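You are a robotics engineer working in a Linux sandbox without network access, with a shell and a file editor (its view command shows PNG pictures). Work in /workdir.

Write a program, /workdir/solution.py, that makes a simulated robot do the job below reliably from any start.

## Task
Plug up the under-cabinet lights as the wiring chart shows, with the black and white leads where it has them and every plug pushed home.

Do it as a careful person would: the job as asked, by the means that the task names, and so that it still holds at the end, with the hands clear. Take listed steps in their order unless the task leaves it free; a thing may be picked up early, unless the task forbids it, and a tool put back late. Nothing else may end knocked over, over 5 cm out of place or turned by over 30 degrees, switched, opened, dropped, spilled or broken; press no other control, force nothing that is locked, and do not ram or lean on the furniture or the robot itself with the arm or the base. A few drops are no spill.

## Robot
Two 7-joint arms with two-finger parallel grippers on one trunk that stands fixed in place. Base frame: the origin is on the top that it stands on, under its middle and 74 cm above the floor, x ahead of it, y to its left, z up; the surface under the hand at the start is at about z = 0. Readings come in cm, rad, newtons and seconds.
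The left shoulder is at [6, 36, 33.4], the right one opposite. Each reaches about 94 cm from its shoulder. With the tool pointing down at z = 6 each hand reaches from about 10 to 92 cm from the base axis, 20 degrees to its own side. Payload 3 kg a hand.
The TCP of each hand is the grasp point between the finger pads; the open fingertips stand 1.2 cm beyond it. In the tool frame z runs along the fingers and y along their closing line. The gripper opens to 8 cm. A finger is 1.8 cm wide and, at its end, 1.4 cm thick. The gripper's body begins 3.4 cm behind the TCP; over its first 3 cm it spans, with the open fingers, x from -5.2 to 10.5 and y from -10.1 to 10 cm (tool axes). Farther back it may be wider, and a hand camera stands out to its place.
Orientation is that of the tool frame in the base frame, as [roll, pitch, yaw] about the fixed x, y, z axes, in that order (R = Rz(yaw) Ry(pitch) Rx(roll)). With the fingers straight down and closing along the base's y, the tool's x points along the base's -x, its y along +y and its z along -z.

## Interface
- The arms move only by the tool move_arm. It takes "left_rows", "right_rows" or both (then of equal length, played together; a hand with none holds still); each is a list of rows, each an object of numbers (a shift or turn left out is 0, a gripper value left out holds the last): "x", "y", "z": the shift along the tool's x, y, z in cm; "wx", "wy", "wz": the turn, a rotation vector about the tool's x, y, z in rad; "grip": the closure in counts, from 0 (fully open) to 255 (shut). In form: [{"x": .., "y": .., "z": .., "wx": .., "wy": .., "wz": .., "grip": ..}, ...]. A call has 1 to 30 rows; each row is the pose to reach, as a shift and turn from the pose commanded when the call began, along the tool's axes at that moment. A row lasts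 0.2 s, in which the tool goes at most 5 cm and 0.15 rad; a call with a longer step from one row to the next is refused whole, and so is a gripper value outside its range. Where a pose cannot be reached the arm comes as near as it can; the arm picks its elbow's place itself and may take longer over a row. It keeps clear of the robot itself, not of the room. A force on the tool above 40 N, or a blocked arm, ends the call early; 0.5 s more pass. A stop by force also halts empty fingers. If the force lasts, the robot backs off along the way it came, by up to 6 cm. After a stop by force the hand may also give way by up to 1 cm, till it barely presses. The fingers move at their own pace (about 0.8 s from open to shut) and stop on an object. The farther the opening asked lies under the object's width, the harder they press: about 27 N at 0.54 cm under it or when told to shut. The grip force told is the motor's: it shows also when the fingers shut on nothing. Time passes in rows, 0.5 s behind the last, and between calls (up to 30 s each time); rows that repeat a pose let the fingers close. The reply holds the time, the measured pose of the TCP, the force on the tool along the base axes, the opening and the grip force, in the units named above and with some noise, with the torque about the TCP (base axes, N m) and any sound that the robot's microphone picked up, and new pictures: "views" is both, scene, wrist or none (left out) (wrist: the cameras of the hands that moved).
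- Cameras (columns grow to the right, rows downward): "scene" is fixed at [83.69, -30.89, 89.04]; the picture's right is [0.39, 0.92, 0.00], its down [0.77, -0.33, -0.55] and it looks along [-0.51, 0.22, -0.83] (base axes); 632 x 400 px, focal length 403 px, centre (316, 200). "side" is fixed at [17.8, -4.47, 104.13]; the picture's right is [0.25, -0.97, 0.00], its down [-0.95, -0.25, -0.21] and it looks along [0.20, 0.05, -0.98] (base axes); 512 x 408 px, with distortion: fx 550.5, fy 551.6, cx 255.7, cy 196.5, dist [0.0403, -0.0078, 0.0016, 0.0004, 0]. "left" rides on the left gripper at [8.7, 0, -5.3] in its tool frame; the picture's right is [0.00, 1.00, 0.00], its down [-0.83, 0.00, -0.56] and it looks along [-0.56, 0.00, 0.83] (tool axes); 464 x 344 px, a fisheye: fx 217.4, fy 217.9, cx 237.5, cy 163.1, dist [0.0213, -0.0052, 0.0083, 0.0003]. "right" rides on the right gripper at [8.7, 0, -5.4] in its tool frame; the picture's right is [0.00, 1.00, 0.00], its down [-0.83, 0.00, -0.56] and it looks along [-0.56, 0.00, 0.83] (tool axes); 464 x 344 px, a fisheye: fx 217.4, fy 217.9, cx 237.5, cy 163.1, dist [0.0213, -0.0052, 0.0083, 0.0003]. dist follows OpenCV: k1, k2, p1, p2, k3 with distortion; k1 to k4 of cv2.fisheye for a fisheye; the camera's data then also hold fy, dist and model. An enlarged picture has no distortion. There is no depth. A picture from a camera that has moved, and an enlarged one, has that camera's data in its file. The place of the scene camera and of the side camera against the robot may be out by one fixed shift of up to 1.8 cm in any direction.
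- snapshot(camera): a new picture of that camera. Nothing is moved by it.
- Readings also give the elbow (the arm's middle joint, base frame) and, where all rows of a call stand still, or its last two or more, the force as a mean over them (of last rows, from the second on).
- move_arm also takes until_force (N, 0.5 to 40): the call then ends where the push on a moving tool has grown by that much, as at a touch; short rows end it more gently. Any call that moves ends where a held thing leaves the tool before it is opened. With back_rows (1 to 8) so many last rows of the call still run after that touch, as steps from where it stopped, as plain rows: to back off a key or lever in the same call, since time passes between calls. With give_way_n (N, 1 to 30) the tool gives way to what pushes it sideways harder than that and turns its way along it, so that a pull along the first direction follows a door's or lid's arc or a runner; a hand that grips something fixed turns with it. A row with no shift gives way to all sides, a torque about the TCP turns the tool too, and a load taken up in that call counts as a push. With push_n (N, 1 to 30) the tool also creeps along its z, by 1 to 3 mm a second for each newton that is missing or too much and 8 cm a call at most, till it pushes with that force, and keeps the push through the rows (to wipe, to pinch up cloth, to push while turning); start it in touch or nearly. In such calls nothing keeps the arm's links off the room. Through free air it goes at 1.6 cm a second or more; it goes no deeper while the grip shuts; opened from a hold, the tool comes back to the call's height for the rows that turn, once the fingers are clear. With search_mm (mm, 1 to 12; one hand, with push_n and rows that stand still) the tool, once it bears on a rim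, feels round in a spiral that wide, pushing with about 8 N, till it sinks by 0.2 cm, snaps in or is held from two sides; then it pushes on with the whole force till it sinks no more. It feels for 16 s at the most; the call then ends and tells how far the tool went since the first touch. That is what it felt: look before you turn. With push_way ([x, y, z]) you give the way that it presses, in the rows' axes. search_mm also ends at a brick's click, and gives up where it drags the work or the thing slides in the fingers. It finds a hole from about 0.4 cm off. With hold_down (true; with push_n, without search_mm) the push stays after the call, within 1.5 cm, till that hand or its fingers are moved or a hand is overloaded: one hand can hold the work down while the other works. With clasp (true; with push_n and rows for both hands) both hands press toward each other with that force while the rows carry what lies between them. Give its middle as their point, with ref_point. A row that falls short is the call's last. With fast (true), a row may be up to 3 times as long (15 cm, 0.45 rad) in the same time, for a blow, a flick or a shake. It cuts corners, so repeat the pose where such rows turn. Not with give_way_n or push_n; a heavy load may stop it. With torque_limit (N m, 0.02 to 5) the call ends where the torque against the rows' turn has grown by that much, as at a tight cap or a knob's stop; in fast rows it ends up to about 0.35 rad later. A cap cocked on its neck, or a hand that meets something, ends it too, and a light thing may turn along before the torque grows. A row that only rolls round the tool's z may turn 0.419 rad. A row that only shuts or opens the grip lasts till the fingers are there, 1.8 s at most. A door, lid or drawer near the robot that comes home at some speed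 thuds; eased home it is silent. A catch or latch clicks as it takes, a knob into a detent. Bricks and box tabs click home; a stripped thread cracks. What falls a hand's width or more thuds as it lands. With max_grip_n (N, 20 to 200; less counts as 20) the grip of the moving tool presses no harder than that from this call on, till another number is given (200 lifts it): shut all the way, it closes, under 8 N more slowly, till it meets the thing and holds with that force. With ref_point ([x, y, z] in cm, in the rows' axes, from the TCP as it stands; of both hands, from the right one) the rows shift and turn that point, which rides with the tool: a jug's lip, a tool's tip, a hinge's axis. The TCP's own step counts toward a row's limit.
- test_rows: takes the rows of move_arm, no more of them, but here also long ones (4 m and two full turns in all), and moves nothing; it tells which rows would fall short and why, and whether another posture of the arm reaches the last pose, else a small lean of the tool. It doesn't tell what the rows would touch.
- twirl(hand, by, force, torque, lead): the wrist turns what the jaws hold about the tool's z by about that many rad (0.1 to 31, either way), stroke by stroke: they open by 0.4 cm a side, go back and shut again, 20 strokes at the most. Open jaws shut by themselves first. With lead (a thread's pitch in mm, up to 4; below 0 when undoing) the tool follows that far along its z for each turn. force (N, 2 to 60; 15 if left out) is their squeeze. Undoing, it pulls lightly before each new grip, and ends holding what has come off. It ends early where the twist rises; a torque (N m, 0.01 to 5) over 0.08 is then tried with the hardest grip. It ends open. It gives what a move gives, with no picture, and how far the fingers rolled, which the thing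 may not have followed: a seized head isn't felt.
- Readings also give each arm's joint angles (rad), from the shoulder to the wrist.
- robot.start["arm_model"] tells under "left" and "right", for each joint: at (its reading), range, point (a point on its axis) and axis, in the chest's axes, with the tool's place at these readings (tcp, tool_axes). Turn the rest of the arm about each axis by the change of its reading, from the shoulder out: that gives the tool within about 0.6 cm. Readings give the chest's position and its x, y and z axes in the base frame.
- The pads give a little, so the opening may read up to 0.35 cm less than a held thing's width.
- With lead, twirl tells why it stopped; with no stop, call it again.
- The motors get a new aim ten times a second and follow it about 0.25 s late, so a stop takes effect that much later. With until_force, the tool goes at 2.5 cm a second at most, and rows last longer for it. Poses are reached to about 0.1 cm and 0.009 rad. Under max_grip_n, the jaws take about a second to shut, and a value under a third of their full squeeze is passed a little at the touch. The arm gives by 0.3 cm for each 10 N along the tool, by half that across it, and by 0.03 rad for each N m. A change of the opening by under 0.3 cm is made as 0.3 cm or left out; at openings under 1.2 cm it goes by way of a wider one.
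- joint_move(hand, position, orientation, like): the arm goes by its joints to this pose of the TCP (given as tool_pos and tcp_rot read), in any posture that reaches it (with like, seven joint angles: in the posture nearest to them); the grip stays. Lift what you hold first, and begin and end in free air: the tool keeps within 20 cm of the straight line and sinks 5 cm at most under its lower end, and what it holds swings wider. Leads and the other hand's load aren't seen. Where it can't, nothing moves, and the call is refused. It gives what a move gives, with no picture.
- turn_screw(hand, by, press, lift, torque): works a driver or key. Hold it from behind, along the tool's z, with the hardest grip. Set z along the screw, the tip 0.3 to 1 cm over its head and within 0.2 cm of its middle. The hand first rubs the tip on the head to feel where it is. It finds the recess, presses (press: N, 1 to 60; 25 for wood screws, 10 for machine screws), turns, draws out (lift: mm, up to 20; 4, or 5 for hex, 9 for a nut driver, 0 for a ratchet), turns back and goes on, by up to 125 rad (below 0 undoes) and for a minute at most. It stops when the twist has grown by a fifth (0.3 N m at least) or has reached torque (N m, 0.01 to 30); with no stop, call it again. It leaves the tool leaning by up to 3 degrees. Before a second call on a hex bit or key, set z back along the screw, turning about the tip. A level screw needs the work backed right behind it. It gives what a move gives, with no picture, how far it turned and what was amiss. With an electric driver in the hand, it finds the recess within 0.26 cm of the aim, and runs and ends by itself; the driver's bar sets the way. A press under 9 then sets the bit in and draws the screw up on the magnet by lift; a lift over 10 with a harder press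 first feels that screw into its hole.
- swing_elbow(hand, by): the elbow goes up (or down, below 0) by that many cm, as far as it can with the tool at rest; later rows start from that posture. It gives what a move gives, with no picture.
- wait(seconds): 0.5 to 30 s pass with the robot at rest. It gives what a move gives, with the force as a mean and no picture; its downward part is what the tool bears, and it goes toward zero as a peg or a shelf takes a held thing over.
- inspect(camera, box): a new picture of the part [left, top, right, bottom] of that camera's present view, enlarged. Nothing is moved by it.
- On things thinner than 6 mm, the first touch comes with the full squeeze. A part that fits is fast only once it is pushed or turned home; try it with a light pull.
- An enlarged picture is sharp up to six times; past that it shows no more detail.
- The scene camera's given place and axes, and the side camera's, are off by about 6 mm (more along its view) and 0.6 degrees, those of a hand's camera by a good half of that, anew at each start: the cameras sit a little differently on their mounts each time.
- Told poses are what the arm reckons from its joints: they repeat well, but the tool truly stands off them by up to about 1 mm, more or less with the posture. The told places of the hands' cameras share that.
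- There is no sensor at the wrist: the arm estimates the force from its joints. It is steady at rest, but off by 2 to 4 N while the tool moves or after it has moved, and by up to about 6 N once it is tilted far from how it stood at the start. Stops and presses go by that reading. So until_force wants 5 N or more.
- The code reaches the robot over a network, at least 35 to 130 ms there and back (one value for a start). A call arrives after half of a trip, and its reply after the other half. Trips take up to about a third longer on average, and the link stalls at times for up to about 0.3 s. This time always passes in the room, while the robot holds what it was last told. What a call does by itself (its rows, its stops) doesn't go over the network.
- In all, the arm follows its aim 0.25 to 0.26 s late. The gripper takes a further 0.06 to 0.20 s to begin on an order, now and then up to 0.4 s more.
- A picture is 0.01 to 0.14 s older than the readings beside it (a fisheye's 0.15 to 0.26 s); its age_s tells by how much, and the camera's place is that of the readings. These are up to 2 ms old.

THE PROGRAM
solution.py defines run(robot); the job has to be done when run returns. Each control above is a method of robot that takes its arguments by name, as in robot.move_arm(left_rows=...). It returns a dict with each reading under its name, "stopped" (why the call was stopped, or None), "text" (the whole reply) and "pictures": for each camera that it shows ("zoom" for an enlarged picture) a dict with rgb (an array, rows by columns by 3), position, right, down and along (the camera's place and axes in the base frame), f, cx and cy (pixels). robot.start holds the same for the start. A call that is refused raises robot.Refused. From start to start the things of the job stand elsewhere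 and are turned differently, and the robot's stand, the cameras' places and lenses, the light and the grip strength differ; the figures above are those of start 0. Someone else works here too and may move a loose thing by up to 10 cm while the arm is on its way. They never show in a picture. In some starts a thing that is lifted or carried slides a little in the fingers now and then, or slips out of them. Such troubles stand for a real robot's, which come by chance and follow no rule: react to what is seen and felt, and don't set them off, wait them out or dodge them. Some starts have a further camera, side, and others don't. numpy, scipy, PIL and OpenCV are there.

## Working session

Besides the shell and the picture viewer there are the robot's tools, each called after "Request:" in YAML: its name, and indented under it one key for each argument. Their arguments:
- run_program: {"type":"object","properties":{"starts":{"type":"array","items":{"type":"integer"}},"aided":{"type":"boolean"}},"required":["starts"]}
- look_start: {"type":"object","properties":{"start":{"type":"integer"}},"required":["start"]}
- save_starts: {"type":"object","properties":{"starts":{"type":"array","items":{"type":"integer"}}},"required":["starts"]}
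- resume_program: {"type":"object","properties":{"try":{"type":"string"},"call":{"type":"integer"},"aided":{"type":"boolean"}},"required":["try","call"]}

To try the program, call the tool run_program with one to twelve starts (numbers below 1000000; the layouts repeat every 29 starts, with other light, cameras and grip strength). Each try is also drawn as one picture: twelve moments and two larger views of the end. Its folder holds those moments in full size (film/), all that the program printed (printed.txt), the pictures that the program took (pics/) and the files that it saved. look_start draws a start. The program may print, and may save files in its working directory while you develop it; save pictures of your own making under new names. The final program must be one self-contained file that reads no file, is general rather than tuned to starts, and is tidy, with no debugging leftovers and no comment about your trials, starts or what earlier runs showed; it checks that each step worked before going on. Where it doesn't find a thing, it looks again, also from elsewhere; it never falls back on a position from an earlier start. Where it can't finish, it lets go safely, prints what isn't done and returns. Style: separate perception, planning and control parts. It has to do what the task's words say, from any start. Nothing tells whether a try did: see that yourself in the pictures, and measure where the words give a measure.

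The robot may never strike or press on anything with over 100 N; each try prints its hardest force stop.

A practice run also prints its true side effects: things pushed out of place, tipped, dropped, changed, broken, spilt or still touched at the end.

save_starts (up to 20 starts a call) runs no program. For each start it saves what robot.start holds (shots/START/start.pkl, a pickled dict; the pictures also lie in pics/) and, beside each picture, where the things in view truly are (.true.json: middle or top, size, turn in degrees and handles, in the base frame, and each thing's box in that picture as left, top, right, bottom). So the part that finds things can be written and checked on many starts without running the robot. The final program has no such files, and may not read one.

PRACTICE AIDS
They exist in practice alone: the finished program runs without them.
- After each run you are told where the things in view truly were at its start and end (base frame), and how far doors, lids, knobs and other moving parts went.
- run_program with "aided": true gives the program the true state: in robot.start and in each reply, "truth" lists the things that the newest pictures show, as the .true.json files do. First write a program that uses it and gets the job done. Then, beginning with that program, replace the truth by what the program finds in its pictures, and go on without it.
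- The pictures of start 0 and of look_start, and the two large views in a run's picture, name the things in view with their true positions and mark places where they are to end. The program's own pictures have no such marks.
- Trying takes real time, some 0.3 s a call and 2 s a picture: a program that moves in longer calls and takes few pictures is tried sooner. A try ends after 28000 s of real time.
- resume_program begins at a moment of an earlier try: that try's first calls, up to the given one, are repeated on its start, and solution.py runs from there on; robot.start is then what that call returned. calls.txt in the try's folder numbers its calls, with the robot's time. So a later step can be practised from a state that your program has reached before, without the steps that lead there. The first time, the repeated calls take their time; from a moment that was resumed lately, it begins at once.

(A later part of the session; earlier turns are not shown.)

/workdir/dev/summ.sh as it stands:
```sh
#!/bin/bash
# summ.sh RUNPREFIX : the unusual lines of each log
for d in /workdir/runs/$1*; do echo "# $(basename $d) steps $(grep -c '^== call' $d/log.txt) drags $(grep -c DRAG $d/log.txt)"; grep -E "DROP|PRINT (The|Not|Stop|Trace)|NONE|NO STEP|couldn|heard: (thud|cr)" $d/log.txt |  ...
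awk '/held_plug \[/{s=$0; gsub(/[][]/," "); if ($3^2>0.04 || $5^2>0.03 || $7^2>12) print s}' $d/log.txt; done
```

Request:
run_program:
  starts: [128,129,130,131,132,133,134,135,136,137,138,139]

```text
start 128: the program ran to its end; ended at 899 s after 415 calls; force stops 0; side effects: none; picture: runs/025_start128/film.png
truly, at the start (base frame, cm): black lead middle [23.7, 35.7, 0.3]; black plug middle [33.9, 41.2, 0.7], turned -79.0 degrees; black plug middle [35.2, 34.3, 0.7], turned -79.0 degrees; black lead middle [24.2, 23.7, 0.3]; black plug middle [35.7, 25.3, 0.7], turned -100.0 degrees; black plug middle [34.5, 18.4, 0.7], turned -100.0 degrees; white lead middle [28.2, 6.0, 0.3]; white plug middle [37.6, 12.7, 0.7], turned -71.0 degrees; white plug middle [39.8, 6.2, 0.7], turned -77.0 degrees; white lead middle [27.3, -0.3, 0.4]; white plug middle [38.9, 1.0, 0.7], turned -100.0 degrees; white plug middle [37.3, -5.8, 0.7], turned -104.0 degrees; white lead middle [28.7, -10.4, 0.3]; white plug middle [40.3, -11.2, 0.7], turned -111.0 degrees; white plug middle [37.7, -17.7, 0.7], turned -111.0 degrees; white lead middle [32.2, -37.1, 0.3]
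truly, at the end (base frame, cm): black lead middle [36.2, 37.1, 1.7]; black plug middle [47.1, 41.5, 3.5], turned -90.0 degrees; black plug middle [47.1, 33.0, 3.5], turned -90.0 degrees; black lead middle [36.6, 20.0, 1.8]; black plug middle [47.1, 28.0, 3.5], turned -90.0 degrees; black plug middle [47.1, 11.7, 3.5], turned -90.0 degrees; white lead middle [36.4, 13.4, 1.6]; white plug middle [47.1, 20.0, 3.5], turned -90.0 degrees; white plug middle [47.1, 6.9, 3.5], turned -90.0 degrees; white lead middle [36.4, -4.3, 1.7]; white plug middle [47.1, 2.1, 3.5], turned -90.0 degrees; white plug middle [47.0, -11.0, 3.5], turned -90.0 degrees; white lead middle [36.7, -11.1, 1.8]; white plug middle [47.1, -2.7, 3.5], turned -90.0 degrees; white plug middle [47.1, -19.5, 3.5], turned -90.0 degrees; white lead middle [36.2, -31.6, 1.7]
The plug for SPLITTER IN needs another try: the fingers don't hold the cord: they are 0.00 cm apart
Every plug is home.

start 129: the program ran to its end; ended at 743 s after 342 calls; force stops 0; side effects: none; picture: runs/025_start129/film.png
truly, at the start (base frame, cm): black lead middle [23.9, 39.7, 0.3]; black plug middle [34.9, 43.4, 0.7], turned -89.0 degrees; black plug middle [35.0, 36.3, 0.7], turned -89.0 degrees; black lead middle [26.7, 20.4, 0.3]; black plug middle [34.8, 28.7, 0.7], turned -62.0 degrees; black plug middle [38.2, 22.5, 0.7], turned -62.0 degrees; white lead middle [26.3, 8.3, 0.3]; white plug middle [35.7, 15.2, 0.7], turned -71.0 degrees; white plug middle [37.9, 8.6, 0.7], turned -72.0 degrees; white lead middle [29.1, 2.2, 0.3]; white plug middle [40.6, 2.2, 0.7], turned -103.0 degrees; white plug middle [38.6, -4.4, 0.7], turned -106.0 degrees; white lead middle [20.4, -4.6, 0.3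]; white plug middle [31.4, -0.8, 0.7], turned -90.0 degrees; white plug middle [31.6, -7.8, 0.7], turned -88.0 degrees; white lead middle [29.0, -26.7, 0.3]
truly, at the end (base frame, cm): black lead middle [36.2, 42.1, 1.8]; black plug middle [47.0, 46.5, 3.6], turned -90.0 degrees; black plug middle [47.1, 38.0, 3.5], turned -90.0 degrees; black lead middle [36.6, 25.0, 1.6]; black plug middle [47.1, 33.0, 3.5], turned -90.0 degrees; black plug middle [47.1, 16.7, 3.5], turned -91.0 degrees; white lead middle [36.7, 16.5, 1.6]; white plug middle [47.1, 25.0, 3.5], turned -90.0 degrees; white plug middle [47.0, 11.9, 3.5], turned -90.0 degrees; white lead middle [37.4, 3.4, 1.6]; white plug middle [47.1, 7.1, 3.5], turned -90.0 degrees; white plug middle [47.1, -6.0, 3.5], turned -90.0 degrees; white lead middle [36.7, -6.4, 1.8]; white plug middle [47.0, 2.3, 3.6], turned -90.0 degrees; white plug middle [47.1, -14.5, 3.5], turned -90.0 degrees; white lead middle [36.2, -26.5, 1.7]
The plug for PUCK 3 needs another try: stopped in row 2 (right hand): the force on the tool changed by as much as was asked; the commanded pose now lies on the row's line, as far along as the tool got
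Every plug is home.

start 130: the program ran to its end; ended at 778 s after 345 calls; force stops 0; side effects: none; picture: runs/025_start130/film.png
truly, at the start (base frame, cm): black lead middle [31.8, 49.0, 0.3]; black plug middle [43.3, 50.8, 0.7], turned -99.0 degrees; black plug middle [42.2, 43.9, 0.7], turned -99.0 degrees; black lead middle [28.1, 34.6, 0.3]; black plug middle [39.7, 35.0, 0.7], turned -106.0 degrees; black plug middle [37.8, 28.2, 0.7], turned -106.0 degrees; white lead middle [30.1, 14.8, 0.4]; white plug middle [40.6, 20.8, 0.7], turned -76.0 degrees; white plug middle [41.3, 13.7, 0.7], turned -75.0 degrees; white lead middle [24.2, 6.7, 0.3]; white plug middle [35.3, 9.1, 0.7], turned -98.0 degrees; white plug middle [35.0, 2.2, 0.7], turned -95.0 degrees; white lead middle [28.8, -9.0, 0.3]; white plug middle [40.2, -6.7, 0.7], turned -96.0 degrees; white plug middle [39.4, -13.7, 0.7], turned -96.0 degrees; white lead middle [29.4, -22.1, 0.3]
truly, at the end (base frame, cm): black lead middle [36.2, 47.4, 1.7]; black plug middle [47.1, 51.5, 3.5], turned -90.0 degrees; black plug middle [47.1, 43.0, 3.5], turned -90.0 degrees; black lead middle [36.6, 30.0, 1.7]; black plug middle [47.1, 38.0, 3.5], turned -90.0 degrees; black plug middle [47.1, 21.7, 3.5], turned -90.0 degrees; white lead middle [36.5, 22.7, 1.5]; white plug middle [47.1, 30.0, 3.5], turned -90.0 degrees; white plug middle [47.1, 16.9, 3.5], turned -90.0 degrees; white lead middle [36.5, 5.7, 1.7]; white plug middle [47.1, 12.1, 3.5], turned -90.0 degrees; white plug middle [47.1, -1.0, 3.5], turned -90.0 degrees; white lead middle [36.7, -1.0, 1.7]; white plug middle [47.1, 7.3, 3.5], turned -90.0 degrees; white plug middle [47.1, -9.5, 3.5], turned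 -90.0 degrees; white lead middle [36.2, -22.1, 1.8]
Every plug is home.

start 131: the program ran to its end; ended at 807 s after 354 calls; force stops 0; side effects: none; picture: runs/025_start131/film.png
truly, at the start (base frame, cm): black lead middle [17.4, 11.1, 0.3]; black plug middle [28.8, 11.7, 0.7], turned -106.0 degrees; black plug middle [27.1, 4.3, 0.7], turned -106.0 degrees; black lead middle [29.6, 3.3, 0.3]; black plug middle [38.9, 10.1, 0.7], turned -71.0 degrees; black plug middle [41.2, 3.5, 0.7], turned -71.0 degrees; white lead middle [24.5, -8.1, 0.3]; white plug middle [36.6, -8.9, 0.7], turned -111.0 degrees; white plug middle [33.1, -15.4, 0.7], turned -108.0 degrees; white lead middle [31.6, -16.8, 0.3]; white plug middle [43.1, -18.8, 0.7], turned -118.0 degrees; white plug middle [39.8, -25.0, 0.7], turned -118.0 degrees; white lead middle [26.9, -39.8, 0.3]; white plug middle [37.7, -37.4, 0.7], turned -88.0 degrees; white plug middle [38.0, -44.4, 0.7], turned -88.0 degrees; white lead middle [17.3, -52.2, 0.3]
truly, at the end (base frame, cm): black lead middle [36.2, 17.5, 1.7]; black plug middle [47.1, 21.5, 3.5], turned -90.0 degrees; black plug middle [47.1, 13.0, 3.5], turned -90.0 degrees; black lead middle [36.6, -0.2, 1.8]; black plug middle [47.1, 8.0, 3.5], turned -90.0 degrees; black plug middle [47.1, -8.3, 3.5], turned -90.0 degrees; white lead middle [36.5, -5.9, 1.7]; white plug middle [47.1, 0.0, 3.5], turned -90.0 degrees; white plug middle [47.1, -13.1, 3.5], turned -90.0 degrees; white lead middle [36.4, -24.5, 1.7]; white plug middle [47.1, -17.9, 3.5], turned -90.0 degrees; white plug middle [47.1, -31.0, 3.5], turned -90.0 degrees; white lead middle [36.7, -30.2, 1.9]; white plug middle [47.1, -22.7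, 3.5], turned -90.0 degrees; white plug middle [47.1, -39.5, 3.5], turned -90.0 degrees; white lead middle [36.5, -51.2, 1.8]
Every plug is home.

start 132: the program ran to its end; ended at 757 s after 345 calls; force stops 0; side effects: none; picture: runs/025_start132/film.png
truly, at the start (base frame, cm): black lead middle [30.8, 32.6, 0.3]; black plug middle [41.9, 35.8, 0.7], turned -92.0 degrees; black plug middle [41.7, 28.8, 0.7], turned -92.0 degrees; black lead middle [32.2, 29.8, 0.3]; black plug middle [43.5, 32.4, 0.7], turned -95.0 degrees; black plug middle [42.9, 25.4, 0.7], turned -95.0 degrees; white lead middle [28.1, 9.0, 0.3]; white plug middle [36.5, 17.0, 0.7], turned -64.0 degrees; white plug middle [39.6, 10.7, 0.7], turned -64.0 degrees; white lead middle [32.0, -6.9, 0.6]; white plug middle [39.4, 1.9, 0.7], turned -60.0 degrees; white plug middle [42.9, -4.2, 0.7], turned -61.0 degrees; white lead middle [24.9, -6.3, 0.3]; white plug middle [36.5, -7.1, 0.7], turned -111.0 degrees; white plug middle [34.0, -13.6, 0.7], turned -111.0 degrees; white lead middle [27.9, -18.6, 0.3]
truly, at the end (base frame, cm): black lead middle [36.7, 39.9, 1.7]; black plug middle [47.1, 46.5, 3.5], turned -90.0 degrees; black plug middle [47.1, 38.0, 3.5], turned -90.0 degrees; black lead middle [37.3, 27.2, 1.7]; black plug middle [47.1, 33.0, 3.5], turned -90.0 degrees; black plug middle [47.1, 16.7, 3.5], turned -90.0 degrees; white lead middle [36.4, 18.3, 1.7]; white plug middle [47.1, 25.0, 3.5], turned -90.0 degrees; white plug middle [47.1, 11.9, 3.5], turned -90.0 degrees; white lead middle [36.5, 0.3, 1.7]; white plug middle [47.1, 7.1, 3.5], turned -90.0 degrees; white plug middle [47.1, -6.0, 3.5], turned -90.0 degrees; white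 lead middle [36.7, -6.1, 1.8]; white plug middle [47.1, 2.3, 3.5], turned -90.0 degrees; white plug middle [47.1, -14.5, 3.5], turned -90.0 degrees; white lead middle [36.2, -26.8, 1.7]
Every plug is home.

start 133: the program ran to its end; ended at 849 s after 355 calls; force stops 0; side effects: none; picture: runs/025_start133/film.png
truly, at the start (base frame, cm): black lead middle [18.8, 19.2, 0.3]; black plug middle [30.4, 19.7, 0.7], turned -105.0 degrees; black plug middle [28.6, 13.0, 0.7], turned -105.0 degrees; black lead middle [29.9, 7.0, 0.3]; black plug middle [41.4, 5.8, 0.7], turned -113.0 degrees; black plug middle [38.7, -0.6, 0.7], turned -113.0 degrees; white lead middle [32.2, -15.2, 0.3]; white plug middle [42.2, -9.2, 0.7], turned -76.0 degrees; white plug middle [43.8, -16.0, 0.7], turned -76.0 degrees; white lead middle [28.9, -24.5, 0.3]; white plug middle [39.8, -20.4, 0.7], turned -87.0 degrees; white plug middle [40.1, -27.4, 0.7], turned -88.0 degrees; white lead middle [24.3, -29.1, 0.3]; white plug middle [35.4, -32.7, 0.7], turned -125.0 degrees; white plug middle [31.3, -38.4, 0.7], turned -125.0 degrees; white lead middle [30.9, -43.5, 0.3]
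truly, at the end (base frame, cm): black lead middle [36.4, 18.7, 1.8]; black plug middle [47.0, 21.5, 3.5], turned -90.0 degrees; black plug middle [47.1, 13.0, 3.5], turned -90.0 degrees; black lead middle [36.6, 0.0, 1.7]; black plug middle [47.1, 8.0, 3.5], turned -90.0 degrees; black plug middle [47.1, -8.3, 3.5], turned -90.0 degrees; white lead middle [36.4, -6.6, 1.7]; white plug middle [47.1, 0.0, 3.5], turned -90.0 degrees; white plug middle [47.1, -13.1, 3.5], turned -90.0 degrees; white lead middle [36.4, -24.5, 1.7]; white plug middle [47.1, -17.9, 3.5], turned -90.0 degrees; white plug middle [47.1, -31.0, 3.5], turned -90.0 degrees; white lead middle [36.7, -30.8, 1.7]; white plug middle [47.1, -22.7, 3.5], turned -90.0 degrees; white plug middle [47.1, -39.5, 3.5], turned -90.0 degrees; white lead middle [36.3, -52.7, 1.8]
Every plug is home.

start 134: the program ran to its end; ended at 698 s after 310 calls; force stops 0; side effects: none; picture: runs/025_start134/film.png
truly, at the start (base frame, cm): black lead middle [31.5, 35.8, 0.3]; black plug middle [38.9, 44.8, 0.7], turned -57.0 degrees; black plug middle [42.7, 38.9, 0.7], turned -57.0 degrees; black lead middle [25.1, 17.4, 0.4]; black plug middle [35.9, 21.6, 0.7], turned -86.0 degrees; black plug middle [36.3, 14.6, 0.7], turned -86.0 degrees; white lead middle [31.7, 15.2, 0.3]; white plug middle [43.0, 18.0, 0.7], turned -94.0 degrees; white plug middle [42.5, 11.0, 0.7], turned -94.0 degrees; white lead middle [31.2, -3.0, 0.3]; white plug middle [42.3, 0.5, 0.7], turned -90.0 degrees; white plug middle [42.2, -6.5, 0.7], turned -90.0 degrees; white lead middle [24.3, -8.6, 0.4]; white plug middle [35.7, -10.8, 0.7], turned -118.0 degrees; white plug middle [32.3, -17.0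, 0.7], turned -119.0 degrees; white lead middle [24.1, -24.4, 0.3]
truly, at the end (base frame, cm): black lead middle [36.2, 42.5, 1.8]; black plug middle [47.1, 46.5, 3.5], turned -90.0 degrees; black plug middle [47.1, 38.0, 3.5], turned -90.0 degrees; black lead middle [36.6, 24.8, 1.8]; black plug middle [47.1, 33.0, 3.5], turned -90.0 degrees; black plug middle [47.1, 16.7, 3.5], turned -91.0 degrees; white lead middle [36.4, 18.9, 1.7]; white plug middle [47.0, 25.0, 3.5], turned -90.0 degrees; white plug middle [47.1, 11.9, 3.5], turned -90.0 degrees; white lead middle [36.4, 0.4, 1.7]; white plug middle [47.1, 7.1, 3.5], turned -90.0 degrees; white plug middle [47.1, -6.0, 3.5], turned -90.0 degrees; white lead middle [36.7, -6.0, 1.8]; white plug middle [47.1, 2.3, 3.5], turned -90.0 degrees; white plug middle [47.1, -14.5, 3.5], turned -90.0 degrees; white lead middle [36.2, -26.5, 1.8]
Every plug is home.

start 135: the program ran to its end; ended at 840 s after 377 calls; force stops 0; side effects: none; picture: runs/025_start135/film.png
truly, at the start (base frame, cm): black lead middle [30.0, 52.3, 0.3]; black plug middle [41.6, 52.1, 0.7], turned -109.0 degrees; black plug middle [39.4, 45.4, 0.7], turned -109.0 degrees; black lead middle [33.0, 32.1, 0.3]; black plug middle [44.1, 35.6, 0.7], turned -90.0 degrees; black plug middle [44.0, 28.6, 0.7], turned -90.0 degrees; white lead middle [32.3, 22.1, 0.3]; white plug middle [43.8, 23.4, 0.7], turned -101.0 degrees; white plug middle [42.5, 16.5, 0.7], turned -101.0 degrees; white lead middle [26.9, 0.4, 0.3]; white plug middle [37.3, 5.9, 0.7], turned -70.0 degrees; white plug middle [38.1, -0.7, 0.7], turned -79.0 degrees; white lead middle [29.2, -10.2, 0.3]; white plug middle [40.0, -6.4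, 0.7], turned -84.0 degrees; white plug middle [40.5, -13.4, 0.7], turned -89.0 degrees; white lead middle [19.4, -11.7, 0.3]
truly, at the end (base frame, cm): black lead middle [36.2, 47.0, 1.8]; black plug middle [47.1, 51.5, 3.6], turned -90.0 degrees; black plug middle [47.1, 43.0, 3.5], turned -90.0 degrees; black lead middle [36.6, 29.9, 1.7]; black plug middle [47.1, 38.0, 3.5], turned -90.0 degrees; black plug middle [47.1, 21.7, 3.5], turned -90.0 degrees; white lead middle [36.6, 24.5, 1.8]; white plug middle [47.1, 30.0, 3.5], turned -91.0 degrees; white plug middle [47.1, 16.9, 3.5], turned -90.0 degrees; white lead middle [36.4, 5.5, 1.7]; white plug middle [47.1, 12.1, 3.5], turned -90.0 degrees; white plug middle [47.1, -1.0, 3.5], turned -90.0 degrees; white lead middle [36.7, -1.5, 1.7]; white plug middle [47.1, 7.3, 3.5], turned -90.0 degrees; white plug middle [47.1, -9.5, 3.5], turned -90.0 degrees; white lead middle [36.2, -22.3, 1.8]
The plug for LIGHT BAR LINK needs another try: the plug didn't snap home
Every plug is home.

start 136: the program ran to its end; ended at 752 s after 346 calls; force stops 0; side effects: none; picture: runs/025_start136/film.png
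truly, at the start (base frame, cm): black lead middle [29.7, 29.6, 0.3]; black plug middle [37.3, 37.8, 0.7], turned -54.0 degrees; black plug middle [41.4, 32.1, 0.7], turned -54.0 degrees; black lead middle [22.5, 20.2, 0.3]; black plug middle [33.3, 24.5, 0.7], turned -85.0 degrees; black plug middle [33.8, 17.5, 0.7], turned -84.0 degrees; white lead middle [29.4, 13.2, 0.4]; white plug middle [40.7, 10.8, 0.7], turned -121.0 degrees; white plug middle [37.4, 4.7, 0.7], turned -121.0 degrees; white lead middle [28.5, -6.7, 0.3]; white plug middle [39.5, -3.2, 0.7], turned -90.0 degrees; white plug middle [39.5, -10.2, 0.7], turned -90.0 degrees; white lead middle [24.7, -22.4, 0.3]; white plug middle [31.1, -12.6, 0.7], turned -52.0 degrees; white plug middle [35.4, -18.1, 0.7], turned -52.0 degrees; white lead middle [29.1, -26.4, 0.3]
truly, at the end (base frame, cm): black lead middle [36.3, 38.6, 1.8]; black plug middle [47.1, 41.5, 3.5], turned -90.0 degrees; black plug middle [47.1, 33.0, 3.5], turned -90.0 degrees; black lead middle [36.6, 19.2, 1.7]; black plug middle [47.0, 27.9, 3.5], turned -88.0 degrees; black plug middle [47.1, 11.8, 3.5], turned -92.0 degrees; white lead middle [36.4, 12.9, 1.8]; white plug middle [47.1, 20.0, 3.5], turned -91.0 degrees; white plug middle [47.1, 6.9, 3.5], turned -90.0 degrees; white lead middle [36.4, -4.4, 1.6]; white plug middle [47.1, 2.1, 3.5], turned -90.0 degrees; white plug middle [47.1, -11.0, 3.5], turned -90.0 degrees; white lead middle [37.8, -14.2, 1.9]; white plug middle [47.1, -2.7, 3.5], turned -90.0 degrees; white plug middle [47.1, -19.5, 3.5], turned -90.0 degrees; white lead middle [37.3, -28.2, 1.8]
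Every plug is home.

start 137: the program ran to its end; ended at 794 s after 368 calls; force stops 0; side effects: none; picture: runs/025_start137/film.png
truly, at the start (base frame, cm): black lead middle [30.3, 29.4, 0.3]; black plug middle [41.4, 33.0, 0.7], turned -89.0 degrees; black plug middle [41.5, 26.0, 0.7], turned -89.0 degrees; black lead middle [29.7, 12.0, 0.3]; black plug middle [41.2, 13.6, 0.7], turned -100.0 degrees; black plug middle [40.0, 6.7, 0.7], turned -100.0 degrees; white lead middle [30.8, -4.9, 0.3]; white plug middle [40.5, 1.6, 0.7], turned -74.0 degrees; white plug middle [42.4, -5.2, 0.7], turned -74.0 degrees; white lead middle [27.4, -17.8, 0.5]; white plug middle [37.4, -12.3, 0.7], turned -77.0 degrees; white plug middle [38.9, -19.1, 0.7], turned -77.0 degrees; white lead middle [19.3, -16.7, 0.3]; white plug middle [30.4, -13.6, 0.7], turned -92.0 degrees; white plug middle [30.2, -20.6, 0.7], turned -92.0 degrees; white lead middle [29.8, -32.0, 0.3]
truly, at the end (base frame, cm): black lead middle [36.2, 27.0, 1.8]; black plug middle [47.1, 31.5, 3.6], turned -90.0 degrees; black plug middle [47.1, 23.0, 3.5], turned -90.0 degrees; black lead middle [36.6, 10.0, 1.7]; black plug middle [47.1, 18.0, 3.5], turned -90.0 degrees; black plug middle [47.1, 1.7, 3.5], turned -91.0 degrees; white lead middle [36.4, 3.3, 1.8]; white plug middle [47.1, 10.0, 3.5], turned -90.0 degrees; white plug middle [47.1, -3.1, 3.5], turned -90.0 degrees; white lead middle [36.5, -14.2, 1.7]; white plug middle [47.1, -7.9, 3.5], turned -90.0 degrees; white plug middle [47.1, -21.0, 3.5], turned -90.0 degrees; white lead middle [36.7, -21.2, 1.8]; white plug middle [47.1, -12.7, 3.5], turned -90.0 degrees; white plug middle [47.1, -29.5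, 3.5], turned -90.0 degrees; white lead middle [36.2, -42.0, 1.8]
Every plug is home.

start 138: the program ran to its end; ended at 698 s after 310 calls; force stops 0; side effects: none; picture: runs/025_start138/film.png
truly, at the start (base frame, cm): black lead middle [23.4, 22.7, 0.3]; black plug middle [35.0, 22.4, 0.7], turned -109.0 degrees; black plug middle [32.7, 15.8, 0.7], turned -109.0 degrees; black lead middle [22.1, 8.8, 0.3]; black plug middle [33.7, 7.7, 0.7], turned -113.0 degrees; black plug middle [30.9, 1.2, 0.7], turned -113.0 degrees; white lead middle [32.8, 2.3, 0.3]; white plug middle [44.2, 4.4, 0.7], turned -97.0 degrees; white plug middle [43.3, -2.5, 0.7], turned -97.0 degrees; white lead middle [24.7, -8.9, 0.3]; white plug middle [35.9, -5.9, 0.7], turned -93.0 degrees; white plug middle [35.6, -12.9, 0.7], turned -93.0 degrees; white lead middle [30.8, -33.4, 0.3]; white plug middle [39.7, -25.9, 0.7], turned -67.0 degrees; white plug middle [42.4, -32.4, 0.7], turned -67.0 degrees; white lead middle [24.1, -44.5, 0.3]
truly, at the end (base frame, cm): black lead middle [36.2, 27.5, 1.8]; black plug middle [47.1, 31.5, 3.5], turned -90.0 degrees; black plug middle [47.1, 23.0, 3.5], turned -90.0 degrees; black lead middle [36.6, 9.8, 1.8]; black plug middle [47.1, 18.0, 3.5], turned -90.0 degrees; black plug middle [47.1, 1.7, 3.5], turned -90.0 degrees; white lead middle [36.4, 4.0, 1.7]; white plug middle [47.1, 10.0, 3.5], turned -90.0 degrees; white plug middle [47.1, -3.1, 3.5], turned -90.0 degrees; white lead middle [36.4, -14.3, 1.7]; white plug middle [47.1, -7.9, 3.5], turned -90.0 degrees; white plug middle [47.1, -21.0, 3.5], turned -90.0 degrees; white lead middle [36.7, -21.3, 1.9]; white plug middle [47.1,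 -12.7, 3.5], turned -90.0 degrees; white plug middle [47.1, -29.5, 3.6], turned -90.0 degrees; white lead middle [36.2, -42.0, 1.8]
Every plug is home.

start 139: the program ran to its end; ended at 777 s after 346 calls; force stops 0; side effects: none; picture: runs/025_start139/film.png
truly, at the start (base frame, cm): black lead middle [28.3, 53.3, 0.3]; black plug middle [39.6, 55.9, 0.7], turned -95.0 degrees; black plug middle [39.1, 48.9, 0.7], turned -95.0 degrees; black lead middle [26.2, 33.3, 0.3]; black plug middle [37.1, 37.2, 0.7], turned -88.0 degrees; black plug middle [37.4, 30.2, 0.7], turned -88.0 degrees; white lead middle [28.1, 18.0, 0.3]; white plug middle [38.2, 23.6, 0.7], turned -78.0 degrees; white plug middle [39.6, 16.8, 0.7], turned -78.0 degrees; white lead middle [32.9, 6.5, 0.3]; white plug middle [43.9, 10.3, 0.7], turned -88.0 degrees; white plug middle [44.1, 3.3, 0.7], turned -88.0 degrees; white lead middle [29.2, -8.7, 0.3]; white plug middle [39.9, -4.0, 0.7], turned -84.0 degrees; white plug middle [40.6, -11.0, 0.7], turned -84.0 degrees; white lead middle [22.4, -17.9, 0.3]
truly, at the end (base frame, cm): black lead middle [36.2, 47.7, 1.8]; black plug middle [47.0, 51.5, 3.5], turned -90.0 degrees; black plug middle [47.0, 43.0, 3.5], turned -90.0 degrees; black lead middle [36.6, 30.0, 1.7]; black plug middle [47.0, 38.0, 3.5], turned -90.0 degrees; black plug middle [47.1, 21.7, 3.5], turned -90.0 degrees; white lead middle [36.4, 23.3, 1.7]; white plug middle [47.1, 30.0, 3.5], turned -90.0 degrees; white plug middle [47.1, 16.9, 3.5], turned -90.0 degrees; white lead middle [36.4, 5.7, 1.7]; white plug middle [47.1, 12.1, 3.5], turned -90.0 degrees; white plug middle [47.1, -1.0, 3.5], turned -90.0 degrees; white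 lead middle [36.7, -1.1, 1.8]; white plug middle [47.1, 7.3, 3.5], turned -90.0 degrees; white plug middle [47.1, -9.5, 3.5], turned -90.0 degrees; white lead middle [36.2, -21.5, 1.7]
Every plug is home.
```

```bash
cd /workdir; dev/summ.sh 025; grep -h "stopped:" runs/025*/log.txt | sed 's/.*stopped: \(.\{30\}\).*heard: \([a-zA-Z]*\).*/\1 \2/' | sort | uniq -c
```

```text
# 025_start128 steps 18 drags 6
PRINT The plug for SPLITTER IN needs another try: the fingers don't hold the cord: they are 0.00 cm apart
# 025_start129 steps 14 drags 1
PRINT The plug for PUCK 3 needs another try: stopped in row 2 (right hand): the force on the tool changed by as much as was asked;
# 025_start130 steps 14 drags 2
# 025_start131 steps 14 drags 2
127 held_plug [-0.04 -0.   -0.33] [-0.1 -9.2  0. ]
# 025_start132 steps 14 drags 2
141 held_plug [ 0.15  0.   -0.2 ] [ 0.1  0.2 -0.2]
184 held_plug [ 0.14 -0.   -0.19] [-0.1  0.2 -0.1]
# 025_start133 steps 14 drags 2
170 held_plug NONE
# 025_start134 steps 12 drags 0
socket NONE
# 025_start135 steps 15 drags 2
PRINT The plug for LIGHT BAR LINK needs another try: the plug didn't snap home
243 resting_plug NONE
245 resting_plug NONE
247 resting_plug NONE
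# 025_start136 steps 14 drags 2
# 025_start137 steps 15 drags 3
307 held_plug [0.19 0.02 0.1 ] [ -0.3 -11.1   0.8]
309 held_plug [-0.26 -0.01 -0.12] [-0.2 11.5 -0.8]
# 025_start138 steps 12 drags 0
socket NONE
# 025_start139 steps 14 drags 2
      1   call 111 right stopped: None heard: None [47.0, -55.95, 4.3] F [-10.2, 17.0, 3.6] gap 1.22 [0.0, -0.06, -0.01]
      1   call 280 right stopped: None heard: None [47.0, 0.05, 4.32] F [-6.1, -2.8, 7.6] gap 1.22 [0.0, 0.06, -0.02]
      1   call 314 left stopped: None heard: None [46.9, 21.69, 4.3] F [-3.0, -4.4, -6.0] gap 1.22 [0.05, -0.01, 0.02]
    146 it sank and bears again, or is None
    144 it sank and bears again, or is snap
     39 the force on the tool changed  None
```

```bash
cd /workdir && ls && ls src dev runs | head -150 && wc -l src/* solution.py
```

```text
dev
pics
runs
shots
solution.py
src
start0
dev:
build.sh
drop.py
finger.pkl
fingerfit.py
lib0.py
load.py
m0.png
m1.png
m2.png
mont.py
rec.py
s0.png
s1.png
s2.png
sol_014.py
sol_015.py
sol_016.py
sol_019.py
sol_020.py
sol_022.py
sol_023.py
sol_025.py
sub.py
summ.sh
t.png
t1.png
t2.png
t_chart.py
t_chart0.py
t_chart1.py
t_cover.py
t_dim.py
t_dim2.py
t_h.py
t_held.py
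t_leads.py
t_map.py
t_mount.py
t_plan.py
t_push.py
t_rail.py
t_rej.py
t_rest.py
t_surv.py
tile.py
tri0.py
v_calls.py
v_chart.py
v_dbg.py
v_elbow.py
v_fit.py
v_map.py
v_pick.py
v_plan.py
v_seq.py
v_step.py

runs:
003_start0
004_start0
005_start0
006_start0
007_start0
008_start0
009_start0
010_start0
010_start1
011_start10
011_start11
011_start12
011_start13
011_start2
011_start3
011_start4
011_start5
011_start6
011_start7
011_start8
011_start9
013_start7
014_start7
014_start9
015_start58
015_start60
015_start63
015_start75
016_start59
016_start61
016_start62
016_start64
016_start66
016_start68
016_start69
016_start83
017_start59
018_start68
019_start69
019_start70
019_start71
019_start72
020_start73
020_start74
020_start76
020_start77
020_start78
020_start79
020_start80
020_start81
020_start82
020_start84
020_start85
020_start99
021_start78
022_start102
022_start110
022_start86
023_start116
023_start117
023_start118
023_start119
023_start120
023_start121
023_start122
023_start123
023_start124
023_start125
023_start126
023_start127
024_start125
025_start128
025_start129
025_start130
025_start131
025_start132
025_start133
025_start134
025_start135
025_start136
025_start137
025_start138
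025_start139
x012_start5

src:
p1_base.py
p2_view.py
p3_rail.py
p4_table.py
p5_close.py
   148 src/p1_base.py
   152 src/p2_view.py
    83 src/p3_rail.py
   238 src/p4_table.py
   129 src/p5_close.py
    65 src/p6_chart.py
   344 src/p7_plan.py
   150 src/p8_hand.py
   268 src/p9_job.py
  1631 solution.py
  3208 total
```

```bash
cd /workdir && cat src/p8_hand.py
```

```text
# ======================================================================================
# Control: one hand
# ======================================================================================

class Mishap(Exception):
    """A step didn't go as planned."""


def closure(gap):
    return int(round(255 * (1 - gap / FULL_GAP)))


def snapped(reply):
    return "snap" in str(reply.get("heard"))


class Hand:
    """One arm with its gripper and camera. `taken_at` is its pose when it took what it holds."""

    def __init__(self, robot, side):
        self.robot, self.side, self.taken_at = robot, side, None
        self.note(robot.start)
        self.first_joints = self.joints
        self.lens = robot.start["pictures"][side]
        axes = np.column_stack([self.lens[name] for name in ("right", "down", "along")])
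        camera = Pose(np.array(self.lens["position"]), Rotation.from_matrix(axes).as_matrix())
        self.mount = self.pose.inverse().then(camera)
        self.shoulder = np.array(robot.start["arm_model"][side]["point"][0]) + robot.start["chest position"]

    def note(self, reply):
        self.pose = Pose(np.array(reply[f"{self.side}_tool_pos"], float),
                         Rotation.from_euler("xyz", reply[f"{self.side}_tcp_rot"]).as_matrix())
        self.gap, self.joints = reply[f"{self.side}_finger_gap"], list(reply[f"{self.side}_joint angles"])
        return reply

    def play(self, rows, **options):
        try:
            return self.note(self.robot.move_arm(**{f"{self.side}_rows": rows}, **options))
        except self.robot.Refused as refusal:
            raise Mishap(f"a move was refused ({refusal})") from refusal

    def move(self, target, stride=4.0, gap=None, guard=None, settle=False):
        """Go straight to a pose. With a guard, stop at a push of so many newtons. Gives the reply."""
        for _ in range(4):
            poses = route(self.pose, target, self.shoulder, stride)
            rows = [dict(zip(("x", "y", "z", "wx", "wy", "wz"), self.pose.step_to(pose).tolist()))
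                    for pose in (poses + 3 * settle * poses[-1:])[:30]]
            if gap is not None:
                rows[0]["grip"] = closure(gap)
            reply = self.play(rows, **({"until_force": guard} if guard else {}))
            if reply["stopped"] or len(poses) <= 30:
                break
        return reply

    def reach(self, target, **options):
        """Like move, but the hand has to get there. It tries on for as long as it gains ground, as
        the force reading alone can stop it."""
        goal, last_miss = within_reach(target, self.shoulder).position, np.inf
        for _ in range(3):
            stopped = self.move(target, **options)["stopped"]
            miss = np.linalg.norm(self.pose.position - goal)
            if miss < (0.25 if stopped else 0.6):
                return
            if miss > last_miss - 0.3:
                break
            last_miss = miss
        raise Mishap(stopped or "the hand fell short")

    def rise_to(self, height, **options):
        if self.pose.position[2] < height - 0.3:
            self.move(self.pose.at_height(height), **options)

    def swing(self, target):
        """Go by the joints, if the arm can, to a pose in free air, in a posture like the first one."""
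        with contextlib.suppress(self.robot.Refused):
            self.note(self.robot.joint_move(
                hand=self.side, position=target.position.tolist(), like=self.first_joints,
                orientation=Rotation.from_matrix(target.axes).as_euler("xyz").tolist()))

    def travel(self, target, **options):
        """Like reach, for an empty hand and a high target: an arm that is stuck goes by its joints."""
        try:
            self.reach(target, **options)
        except Mishap:
            self.rise_to(2 * TRAVEL_HEIGHT)
            self.swing(within_reach(target, self.shoulder))
            self.reach(target, **options)

    def unwind(self):
        """Undo the turn of the upper arm against the shoulder that builds up on round trips."""
        if abs(self.joints[0] - self.joints[2]) > 1.0:
            self.swing(self.pose)

    def grip(self, gap):
        self.play([{"grip": closure(gap)}, {}])

    def take(self, thing, gaps):
        """Shut the fingers on a thing that keeps them between these two gaps."""
        self.grip(0.0)
        self.taken_at = self.pose
        self.check_hold(thing, gaps)

    def check_hold(self, thing, gaps):
        if not gaps[0] < self.gap < gaps[1]:
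            raise Mishap(f"the fingers don't hold the {thing}: they are {self.gap:.2f} cm apart")

    def push_home(self, way, home):
        """Push the held plug along a direction, feeling for the hole. As it may bind on the way in,
        push again till it has snapped and goes no deeper. `home` tells whether it has snapped
        before, and so does the result afterwards."""
        for force in (28.0, 30.0, 30.0, 30.0):
            before = self.pose.position
            home |= snapped(self.play([{}, {}], push_n=force, search_mm=6.0, push_way=(way @ self.pose.axes).tolist()))
            if home and (self.pose.position - before) @ way < 0.15:
                break
        return home

    def release(self):
        self.grip(max(self.gap, 2.2))
        self.taken_at = None
        self.rise_to(self.pose.position[2] + 3.0, stride=1.0)
        self.rise_to(TRAVEL_HEIGHT)

    def aim_camera(self, eye, tilt, gap=FULL_GAP):
        """Put the camera at a place, looking ahead by this angle from straight down."""
        slant = np.arccos(self.mount.axes[2, 2])
        axes = turned(0.0, slant - tilt) @ TOOL_DOWN
        self.travel(Pose(eye - axes @ self.mount.position, axes), gap=gap, settle=True)

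    def look(self, points):
        """An enlarged picture that shows these points."""
        camera, lens = self.pose.then(self.mount), self.lens
        seen = camera.local(points)
        angle = np.arctan2(np.linalg.norm(seen[:, :2], axis=1), seen[:, 2])
        bent = angle * np.polyval([*lens["dist"][::-1], 1.0], angle ** 2)
        pixels = unit(seen[:, :2]) * bent[:, None] * [lens["f"], lens["fy"]] + [lens["cx"], lens["cy"]]
        size = np.array(lens["rgb"].shape[1::-1])
        low = np.clip(pixels.min(0), 0, size - 40)
        box = np.r_[low, np.clip(pixels.max(0), low + 40, size)].astype(int).tolist()
        zoom = self.robot.inspect(camera=self.side, box=box)["pictures"]["zoom"]
        return View(zoom["rgb"], camera, zoom["f"], np.array([zoom["cx"], zoom["cy"]]) - 0.5)

    def look_round(self, point, radius):
        camera = self.pose.then(self.mount)
        way = unit(point - camera.position)
        across = unit(np.cross(way, camera.axes[:, 0]))
        spokes = np.array([across, np.cross(way, across)])
        return self.look(point + radius * np.vstack([spokes, -spokes]))
```

```bash
cd /workdir && cat src/p9_job.py
```

```text
# ======================================================================================
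# Control: the job
# ======================================================================================

class Job:
    """`seated` has the plugs that are home, by socket; `failed` has the steps that went wrong."""

    def __init__(self, robot):
        self.hands = {side: Hand(robot, side) for side in ("left", "right")}
        self.shoulders = {side: hand.shoulder for side, hand in self.hands.items()}
        self.hand, self.rail, self.wiring = None, None, []
        self.seated, self.leads, self.failed = {}, [], []

    def park(self, hand):
        hand.rise_to(TRAVEL_HEIGHT + 5.0)
        hand.travel(Pose(np.array([36.0, 52.0 * np.sign(hand.shoulder[1]), 38.0]), TOOL_DOWN))

    def use(self, side):
        """Work with this hand from now on, the other one being out of the way."""
        if self.hand not in (None, self.hands[side]):
            self.park(self.hand)
        self.hand = self.hands[side]
        return self.hand

    # ----- Getting to know the place -----

    def prepare(self):
        for hand in self.hands.values():
            hand.rise_to(38.0)
        for hand in self.hands.values():
            self.park(hand)
        for side in self.hands:
            self.calibrate(self.use(side))
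        self.rail = self.look_for_rail()
        self.wiring = self.look_for_chart(self.hand)

    def calibrate(self, hand):
        """Find out how a hand's camera sits on its mount."""
        for eye in FINGER_VIEWPOINTS:
            hand.aim_camera(np.array(eye) * [1, np.sign(hand.shoulder[1]), 1], 0.1, gap=2.0)
            hand.grip(2.0)
            mount = find_mount(hand.look_round(hand.pose.apply([0.0, 0.0, 0.2]), 2.9).placed(hand.mount), hand.gap)
            if mount:
                hand.mount = mount
                return
        raise Mishap(f"the {hand.side} camera doesn't show the fingers")

    def look_for_rail(self):
        for eye in RAIL_VIEWPOINTS:
            holes = []
            for side, hand in self.hands.items():
                mirror = np.array([1, np.sign(hand.shoulder[1]), 1])
                self.use(side).aim_camera(eye * mirror, 0.73)
                holes += [find_holes(hand.look_round([eye[0] + 26.0, y, SOCKET_Z] * mirror, 15.0))
                          for y in (13.0, 37.0)]
            rail = find_rail(np.vstack(holes))
            if rail:
                return rail
        raise Mishap("the rail with the sockets wasn't found")

    def look_for_chart(self, hand):
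        outline = corners(CHART_WIRES[:, 0] + [-2.0, 2.0], (-3.0, CHART_WIRES[1, 1] + 1.0), [0.0])
        for eye in map(np.array, CHART_VIEWPOINTS):
            ahead = np.array([66.0, 1.5 * eye[1], 16.0])
            hand.aim_camera(eye, np.arctan2(ahead[0] - eye[0], eye[2] - ahead[2]) + 0.12)
            wide = hand.look_round(ahead, 28.0)
            for sheet in itertools.islice(find_sheets(wide, CHART_LEANS[0]), 3):
                wiring = read_chart(hand.look(sheet.apply(outline)))
                if wiring:
                    return wiring
        raise Mishap("the wiring chart couldn't be read")

    def survey(self, eye):
        """Look at the whole table from one place, and find the leads."""
        self.hand.aim_camera(np.array(eye), np.arctan2(35.5 - eye[0], eye[2]))
        middle = (self.rail.mouth(0)[1] + self.rail.mouth(-1)[1]) / 2
        views = [self.hand.look([[11.0, y, 0.0], [53.0, y, 0.0], [32.0, y - 22.0, 0.0], [32.0, y + 22.0, 0.0]])
                 for y in middle + np.array([-42.0, 0.0, 42.0])]
        self.hand.unwind()
        table = TableMap(views, np.array([8.0, middle - 64.0]), np.array([54.0, middle + 64.0]), 0.1)
        for shoulder in self.shoulders.values():
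            table.add_bulk(shoulder * [1, 1, 0], BASE_RADIUS)
        self.leads = [lead for colour in sorted({wire.colour for wire in self.wiring})
                      for lead in find_leads(table, [wire for wire in self.wiring if wire.colour == colour],
                                             self.rail, self.seated, self.leads)]
        return Scene(table, self.rail, self.leads)

    # ----- Handling plugs -----

    def locate(self, hand, plug, tool):
        """Look at a plug from close above, with the hand turned like this pose. Gives its pose or None."""
        upright = turned(bearing(-tool.axes[:, 0])) @ TOOL_DOWN
        hand.reach(Pose(plug.pose.position, upright).at_height(TRAVEL_HEIGHT), gap=2.3, settle=True)
        return find_resting_plug(hand.look_round(plug.pose.position, 3.8), plug)

    def grasp_plug(self, hand, grasp, expected, found):
        """Take a plug that was expected at one pose and found at another. Gives its pose in the tool frame."""
        tool = found.then(expected.inverse()).then(grasp.tool)
        hand.reach(tool.at_height(TRAVEL_HEIGHT - 2.0), gap=grasp.gap, settle=True)
        hand.reach(tool, stride=0.5, guard=6.0, settle=True)
        hand.take("plug", PLUG_GAPS)
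        held = hand.pose.inverse().then(found)
        return Pose(held.position * [1, 0, 1], TOOL_DOWN @ turned(0.0, np.arcsin(held.axes[2, 0])))

    def grasp_cord(self, hand, grasp, shift):
        """Pinch a cord just above the table, shifted from the plan as its plug was found to be."""
        tool = grasp.tool.shifted(shift * [1, 1, 0])
        hand.reach(tool.at_height(TRAVEL_HEIGHT), gap=grasp.gap, settle=True)
        hand.reach(tool.shifted(0.8 * UP), stride=0.5, guard=6.0, settle=True)
        hand.move(tool, stride=0.1, guard=5.0, settle=True)
        if hand.pose.position[2] > tool.position[2] + 0.5:
            raise Mishap("the hand met something above the cord")
        hand.take("cord", CORD_GAPS)

    def drag(self, hand, step):
        """Draw a plug aside. One that was missed from close by before is drawn by its cord unseen."""
        expected, found = step.plug.pose, self.locate(hand, step.plug, step.grasp.tool)
        if found is None and not (step.grasp.along and any(old.plug.distance(expected) < 1.5 for old in self.failed)):
            raise Mishap("the plug isn't where it lay")
        if step.grasp.along:
            self.grasp_cord(hand, step.grasp, (found or expected).position - expected.position)
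        else:
            self.grasp_plug(hand, step.grasp, expected, found)
        hand.reach(hand.pose.shifted(DRAG_HEIGHT * UP))
        hand.reach(step.aside.at_height(hand.pose.position[2]), stride=0.5, guard=7.0)
        hand.move(hand.pose.shifted(-0.6 * DRAG_HEIGHT * UP), stride=0.1, guard=5.0)
        hand.release()
        hand.grip(FULL_GAP)  # sheds a cord that has curled round a finger

    def fetch(self, hand, step, scene):
        """Pick a plug up, from under a cord if need be, and push it home."""
        found = self.locate(hand, step.plug, step.grasp.tool)
        if found is None:
            raise Mishap("the plug isn't where it lay")
        held = self.grasp_plug(hand, step.grasp, step.plug.pose, found)
        if scene.pinned(step.plug):
            hand.reach(hand.pose.shifted(0.3 * UP - 3.0 * heading(found.yaw)), stride=0.5, guard=8.0)
        hand.reach(hand.pose.at_height(CARRY_HEIGHT), stride=0.5, guard=8.0)
        seat = self.insert(hand, step.socket, held, scene.fixed)
        step.plug.pose, step.plug.socket, step.plug.doubt = seat, step.socket, 0.0
        self.seated[step.socket] = step.plug

    def insert(self, hand, socket, held, tops):
        """Bring the held plug to a socket, watching both on the way, and push it home. Gives its seat."""
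        axes, mouth = self.rail.pose.axes, self.rail.mouth(socket)
        roll, rays = plan_roll(self.rail.seat(socket), held, tops), []

        def tool(out, above=0.0):
            """The tool's pose with the pin's tip so far out of the socket and above it."""
            middle = mouth + axes @ [-out - PIN_LENGTH - PLUG_HALF, 0.0, above]
            return Pose(middle, axes @ rotation([roll, 0.0, 0.0])).then(held.inverse())

        for out, above in ((8.0, 2.8), (1.8, 0.0)):
            hand.reach(tool(out, above), stride=0.5, guard=8.0, settle=True)
            hand.check_hold("plug", PLUG_GAPS)
            view = hand.look_round(hand.pose.apply(held.position), 2.8)
            held = find_held_plug(view.placed(hand.mount), held, hand.gap) or held
            rays += filter(None, [find_socket(view, mouth, axes)])
            mouth = meeting_point(rays, self.rail.mouth(socket), [0.35, 0.5, 0.15])
        hand.reach(tool(0.6), stride=0.5, guard=6.0, settle=True)
        entered = hand.move(tool(-0.5), stride=0.15, guard=6.0)
        if not hand.push_home(axes[:, 0], snapped(entered)):
            raise Mishap("the plug didn't snap home")
        hand.release()
        return Pose(mouth - PLUG_HALF * axes[:, 0], axes)

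    def let_go(self, hand):
        """Put whatever the hand holds back where it was taken, and come clear."""
        if hand.taken_at and hand.gap > CORD_GAPS[0]:
            if hand.pose.position[2] > hand.taken_at.position[2] + 2 * DRAG_HEIGHT:
                room = min(-6.0 - self.rail.pose.local(hand.pose.position)[0], 0.0)
                hand.move(hand.pose.shifted(room * self.rail.pose.axes[:, 0]), stride=0.5)
                hand.move(hand.taken_at.at_height(CARRY_HEIGHT), stride=0.5, guard=8.0)
            hand.move(hand.pose.at_height(hand.taken_at.position[2] + 0.1), stride=0.5, guard=6.0)
        hand.release()

    # ----- Checking -----

    def check_socket(self, socket):
        """Look at a socket and note whether a plug is home in it. One that stands out is pushed in."""
        colour = next(wire.colour for wire in self.wiring if socket in wire.sockets)
        plug = self.seated.pop(socket, None) or Plug(colour, self.rail.seat(socket), socket)
        side = min(self.hands, key=lambda side: np.linalg.norm(self.shoulders[side] - plug.pose.position))
        hand, axes = self.use(side), plug.pose.axes
        for yaw in (0.0, 0.4, -0.4):
            found = self.locate(hand, plug, Pose(plug.pose.position, axes @ turned(yaw) @ TOOL_DOWN))
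            if found is None:
                continue
            if plug.pose.local(found.position)[0] > -0.35:
                self.seated[socket] = plug
                return
            foot = plug.pose.shifted(-PLUG_SIDE * UP)
            self.grasp_plug(hand, Grasp(side, tool_on(foot, 0.4, 0.47, 0.0, 0.0), 2.3), plug.pose, found)
            hand.push_home(axes[:, 0], False)
            hand.release()

    def check_sockets(self, sockets):
        for socket in sorted(sockets):
            try:
                self.check_socket(socket)
            except Mishap as mishap:
                print(f"{SOCKETS[socket]} couldn't be checked: {mishap}")
                self.hand.release()

    # ----- The whole -----

    def attempt(self, step, scene):
        """Do a step. If it goes wrong, put the plug back and remember not to try the same again."""
        hand = self.use(step.grasp.side)
        try:
            if step.aside:
                self.drag(hand, step)
            else:
                self.fetch(hand, step, scene)
        except Mishap as mishap:
            print(f"The plug for {SOCKETS[step.socket]} needs another try: {mishap}")
            self.failed.append(step)
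            at_socket = hand.taken_at and self.rail.pose.local(hand.pose.position)[0] > -3.5
            self.let_go(hand)
            self.check_sockets([step.socket] if at_socket else [])

    def choose(self, eye, last):
        """Look at the table and plan. Gives the scene and the next step, which may be None."""
        scene = self.survey(eye)
        if last and last.aside and any(plug.distance(last.plug.pose) < 1.0 for plug in scene.mates):
            self.failed.append(last)
        pairs = assign_sockets(scene.leads, self.wiring, self.rail, self.seated)
        return scene, next_step(scene, pairs, self.shoulders, self.failed)

    def work(self):
        """Do one step after each look at the table. When none is left, check every socket, and if
        one is empty, look again from elsewhere."""
        idle, step = 0, None
        for _ in range(MOST_STEPS):
            last, step = step, None
            if len(self.seated) < len(SOCKETS):
                scene, step = self.choose(TABLE_VIEWPOINTS[idle % len(TABLE_VIEWPOINTS)], last)
            if step:
                self.attempt(step, scene)
                continue
            if last or not idle:
                self.check_sockets(range(len(SOCKETS)))
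            idle += 1
            if len(self.seated) == len(SOCKETS) or idle > 2 * len(TABLE_VIEWPOINTS):
                return

    def finish(self):
        """Take the hands clear and tell how far the job got."""
        for hand in self.hands.values():
            try:
                if hand.taken_at:
                    self.let_go(hand)
                self.park(hand)
            except Mishap as mishap:
                print(f"The {hand.side} hand didn't get to its rest: {mishap}")
        missing = [name for socket, name in enumerate(SOCKETS) if socket not in self.seated]
        print("Not plugged: " + ", ".join(missing) if missing else "Every plug is home.")


def run(robot):
    job = Job(robot)
    try:
        job.prepare()
        job.work()
    except (Mishap, robot.Refused) as trouble:
        print(f"Stopped: {trouble}")
    finally:
        job.finish()
```

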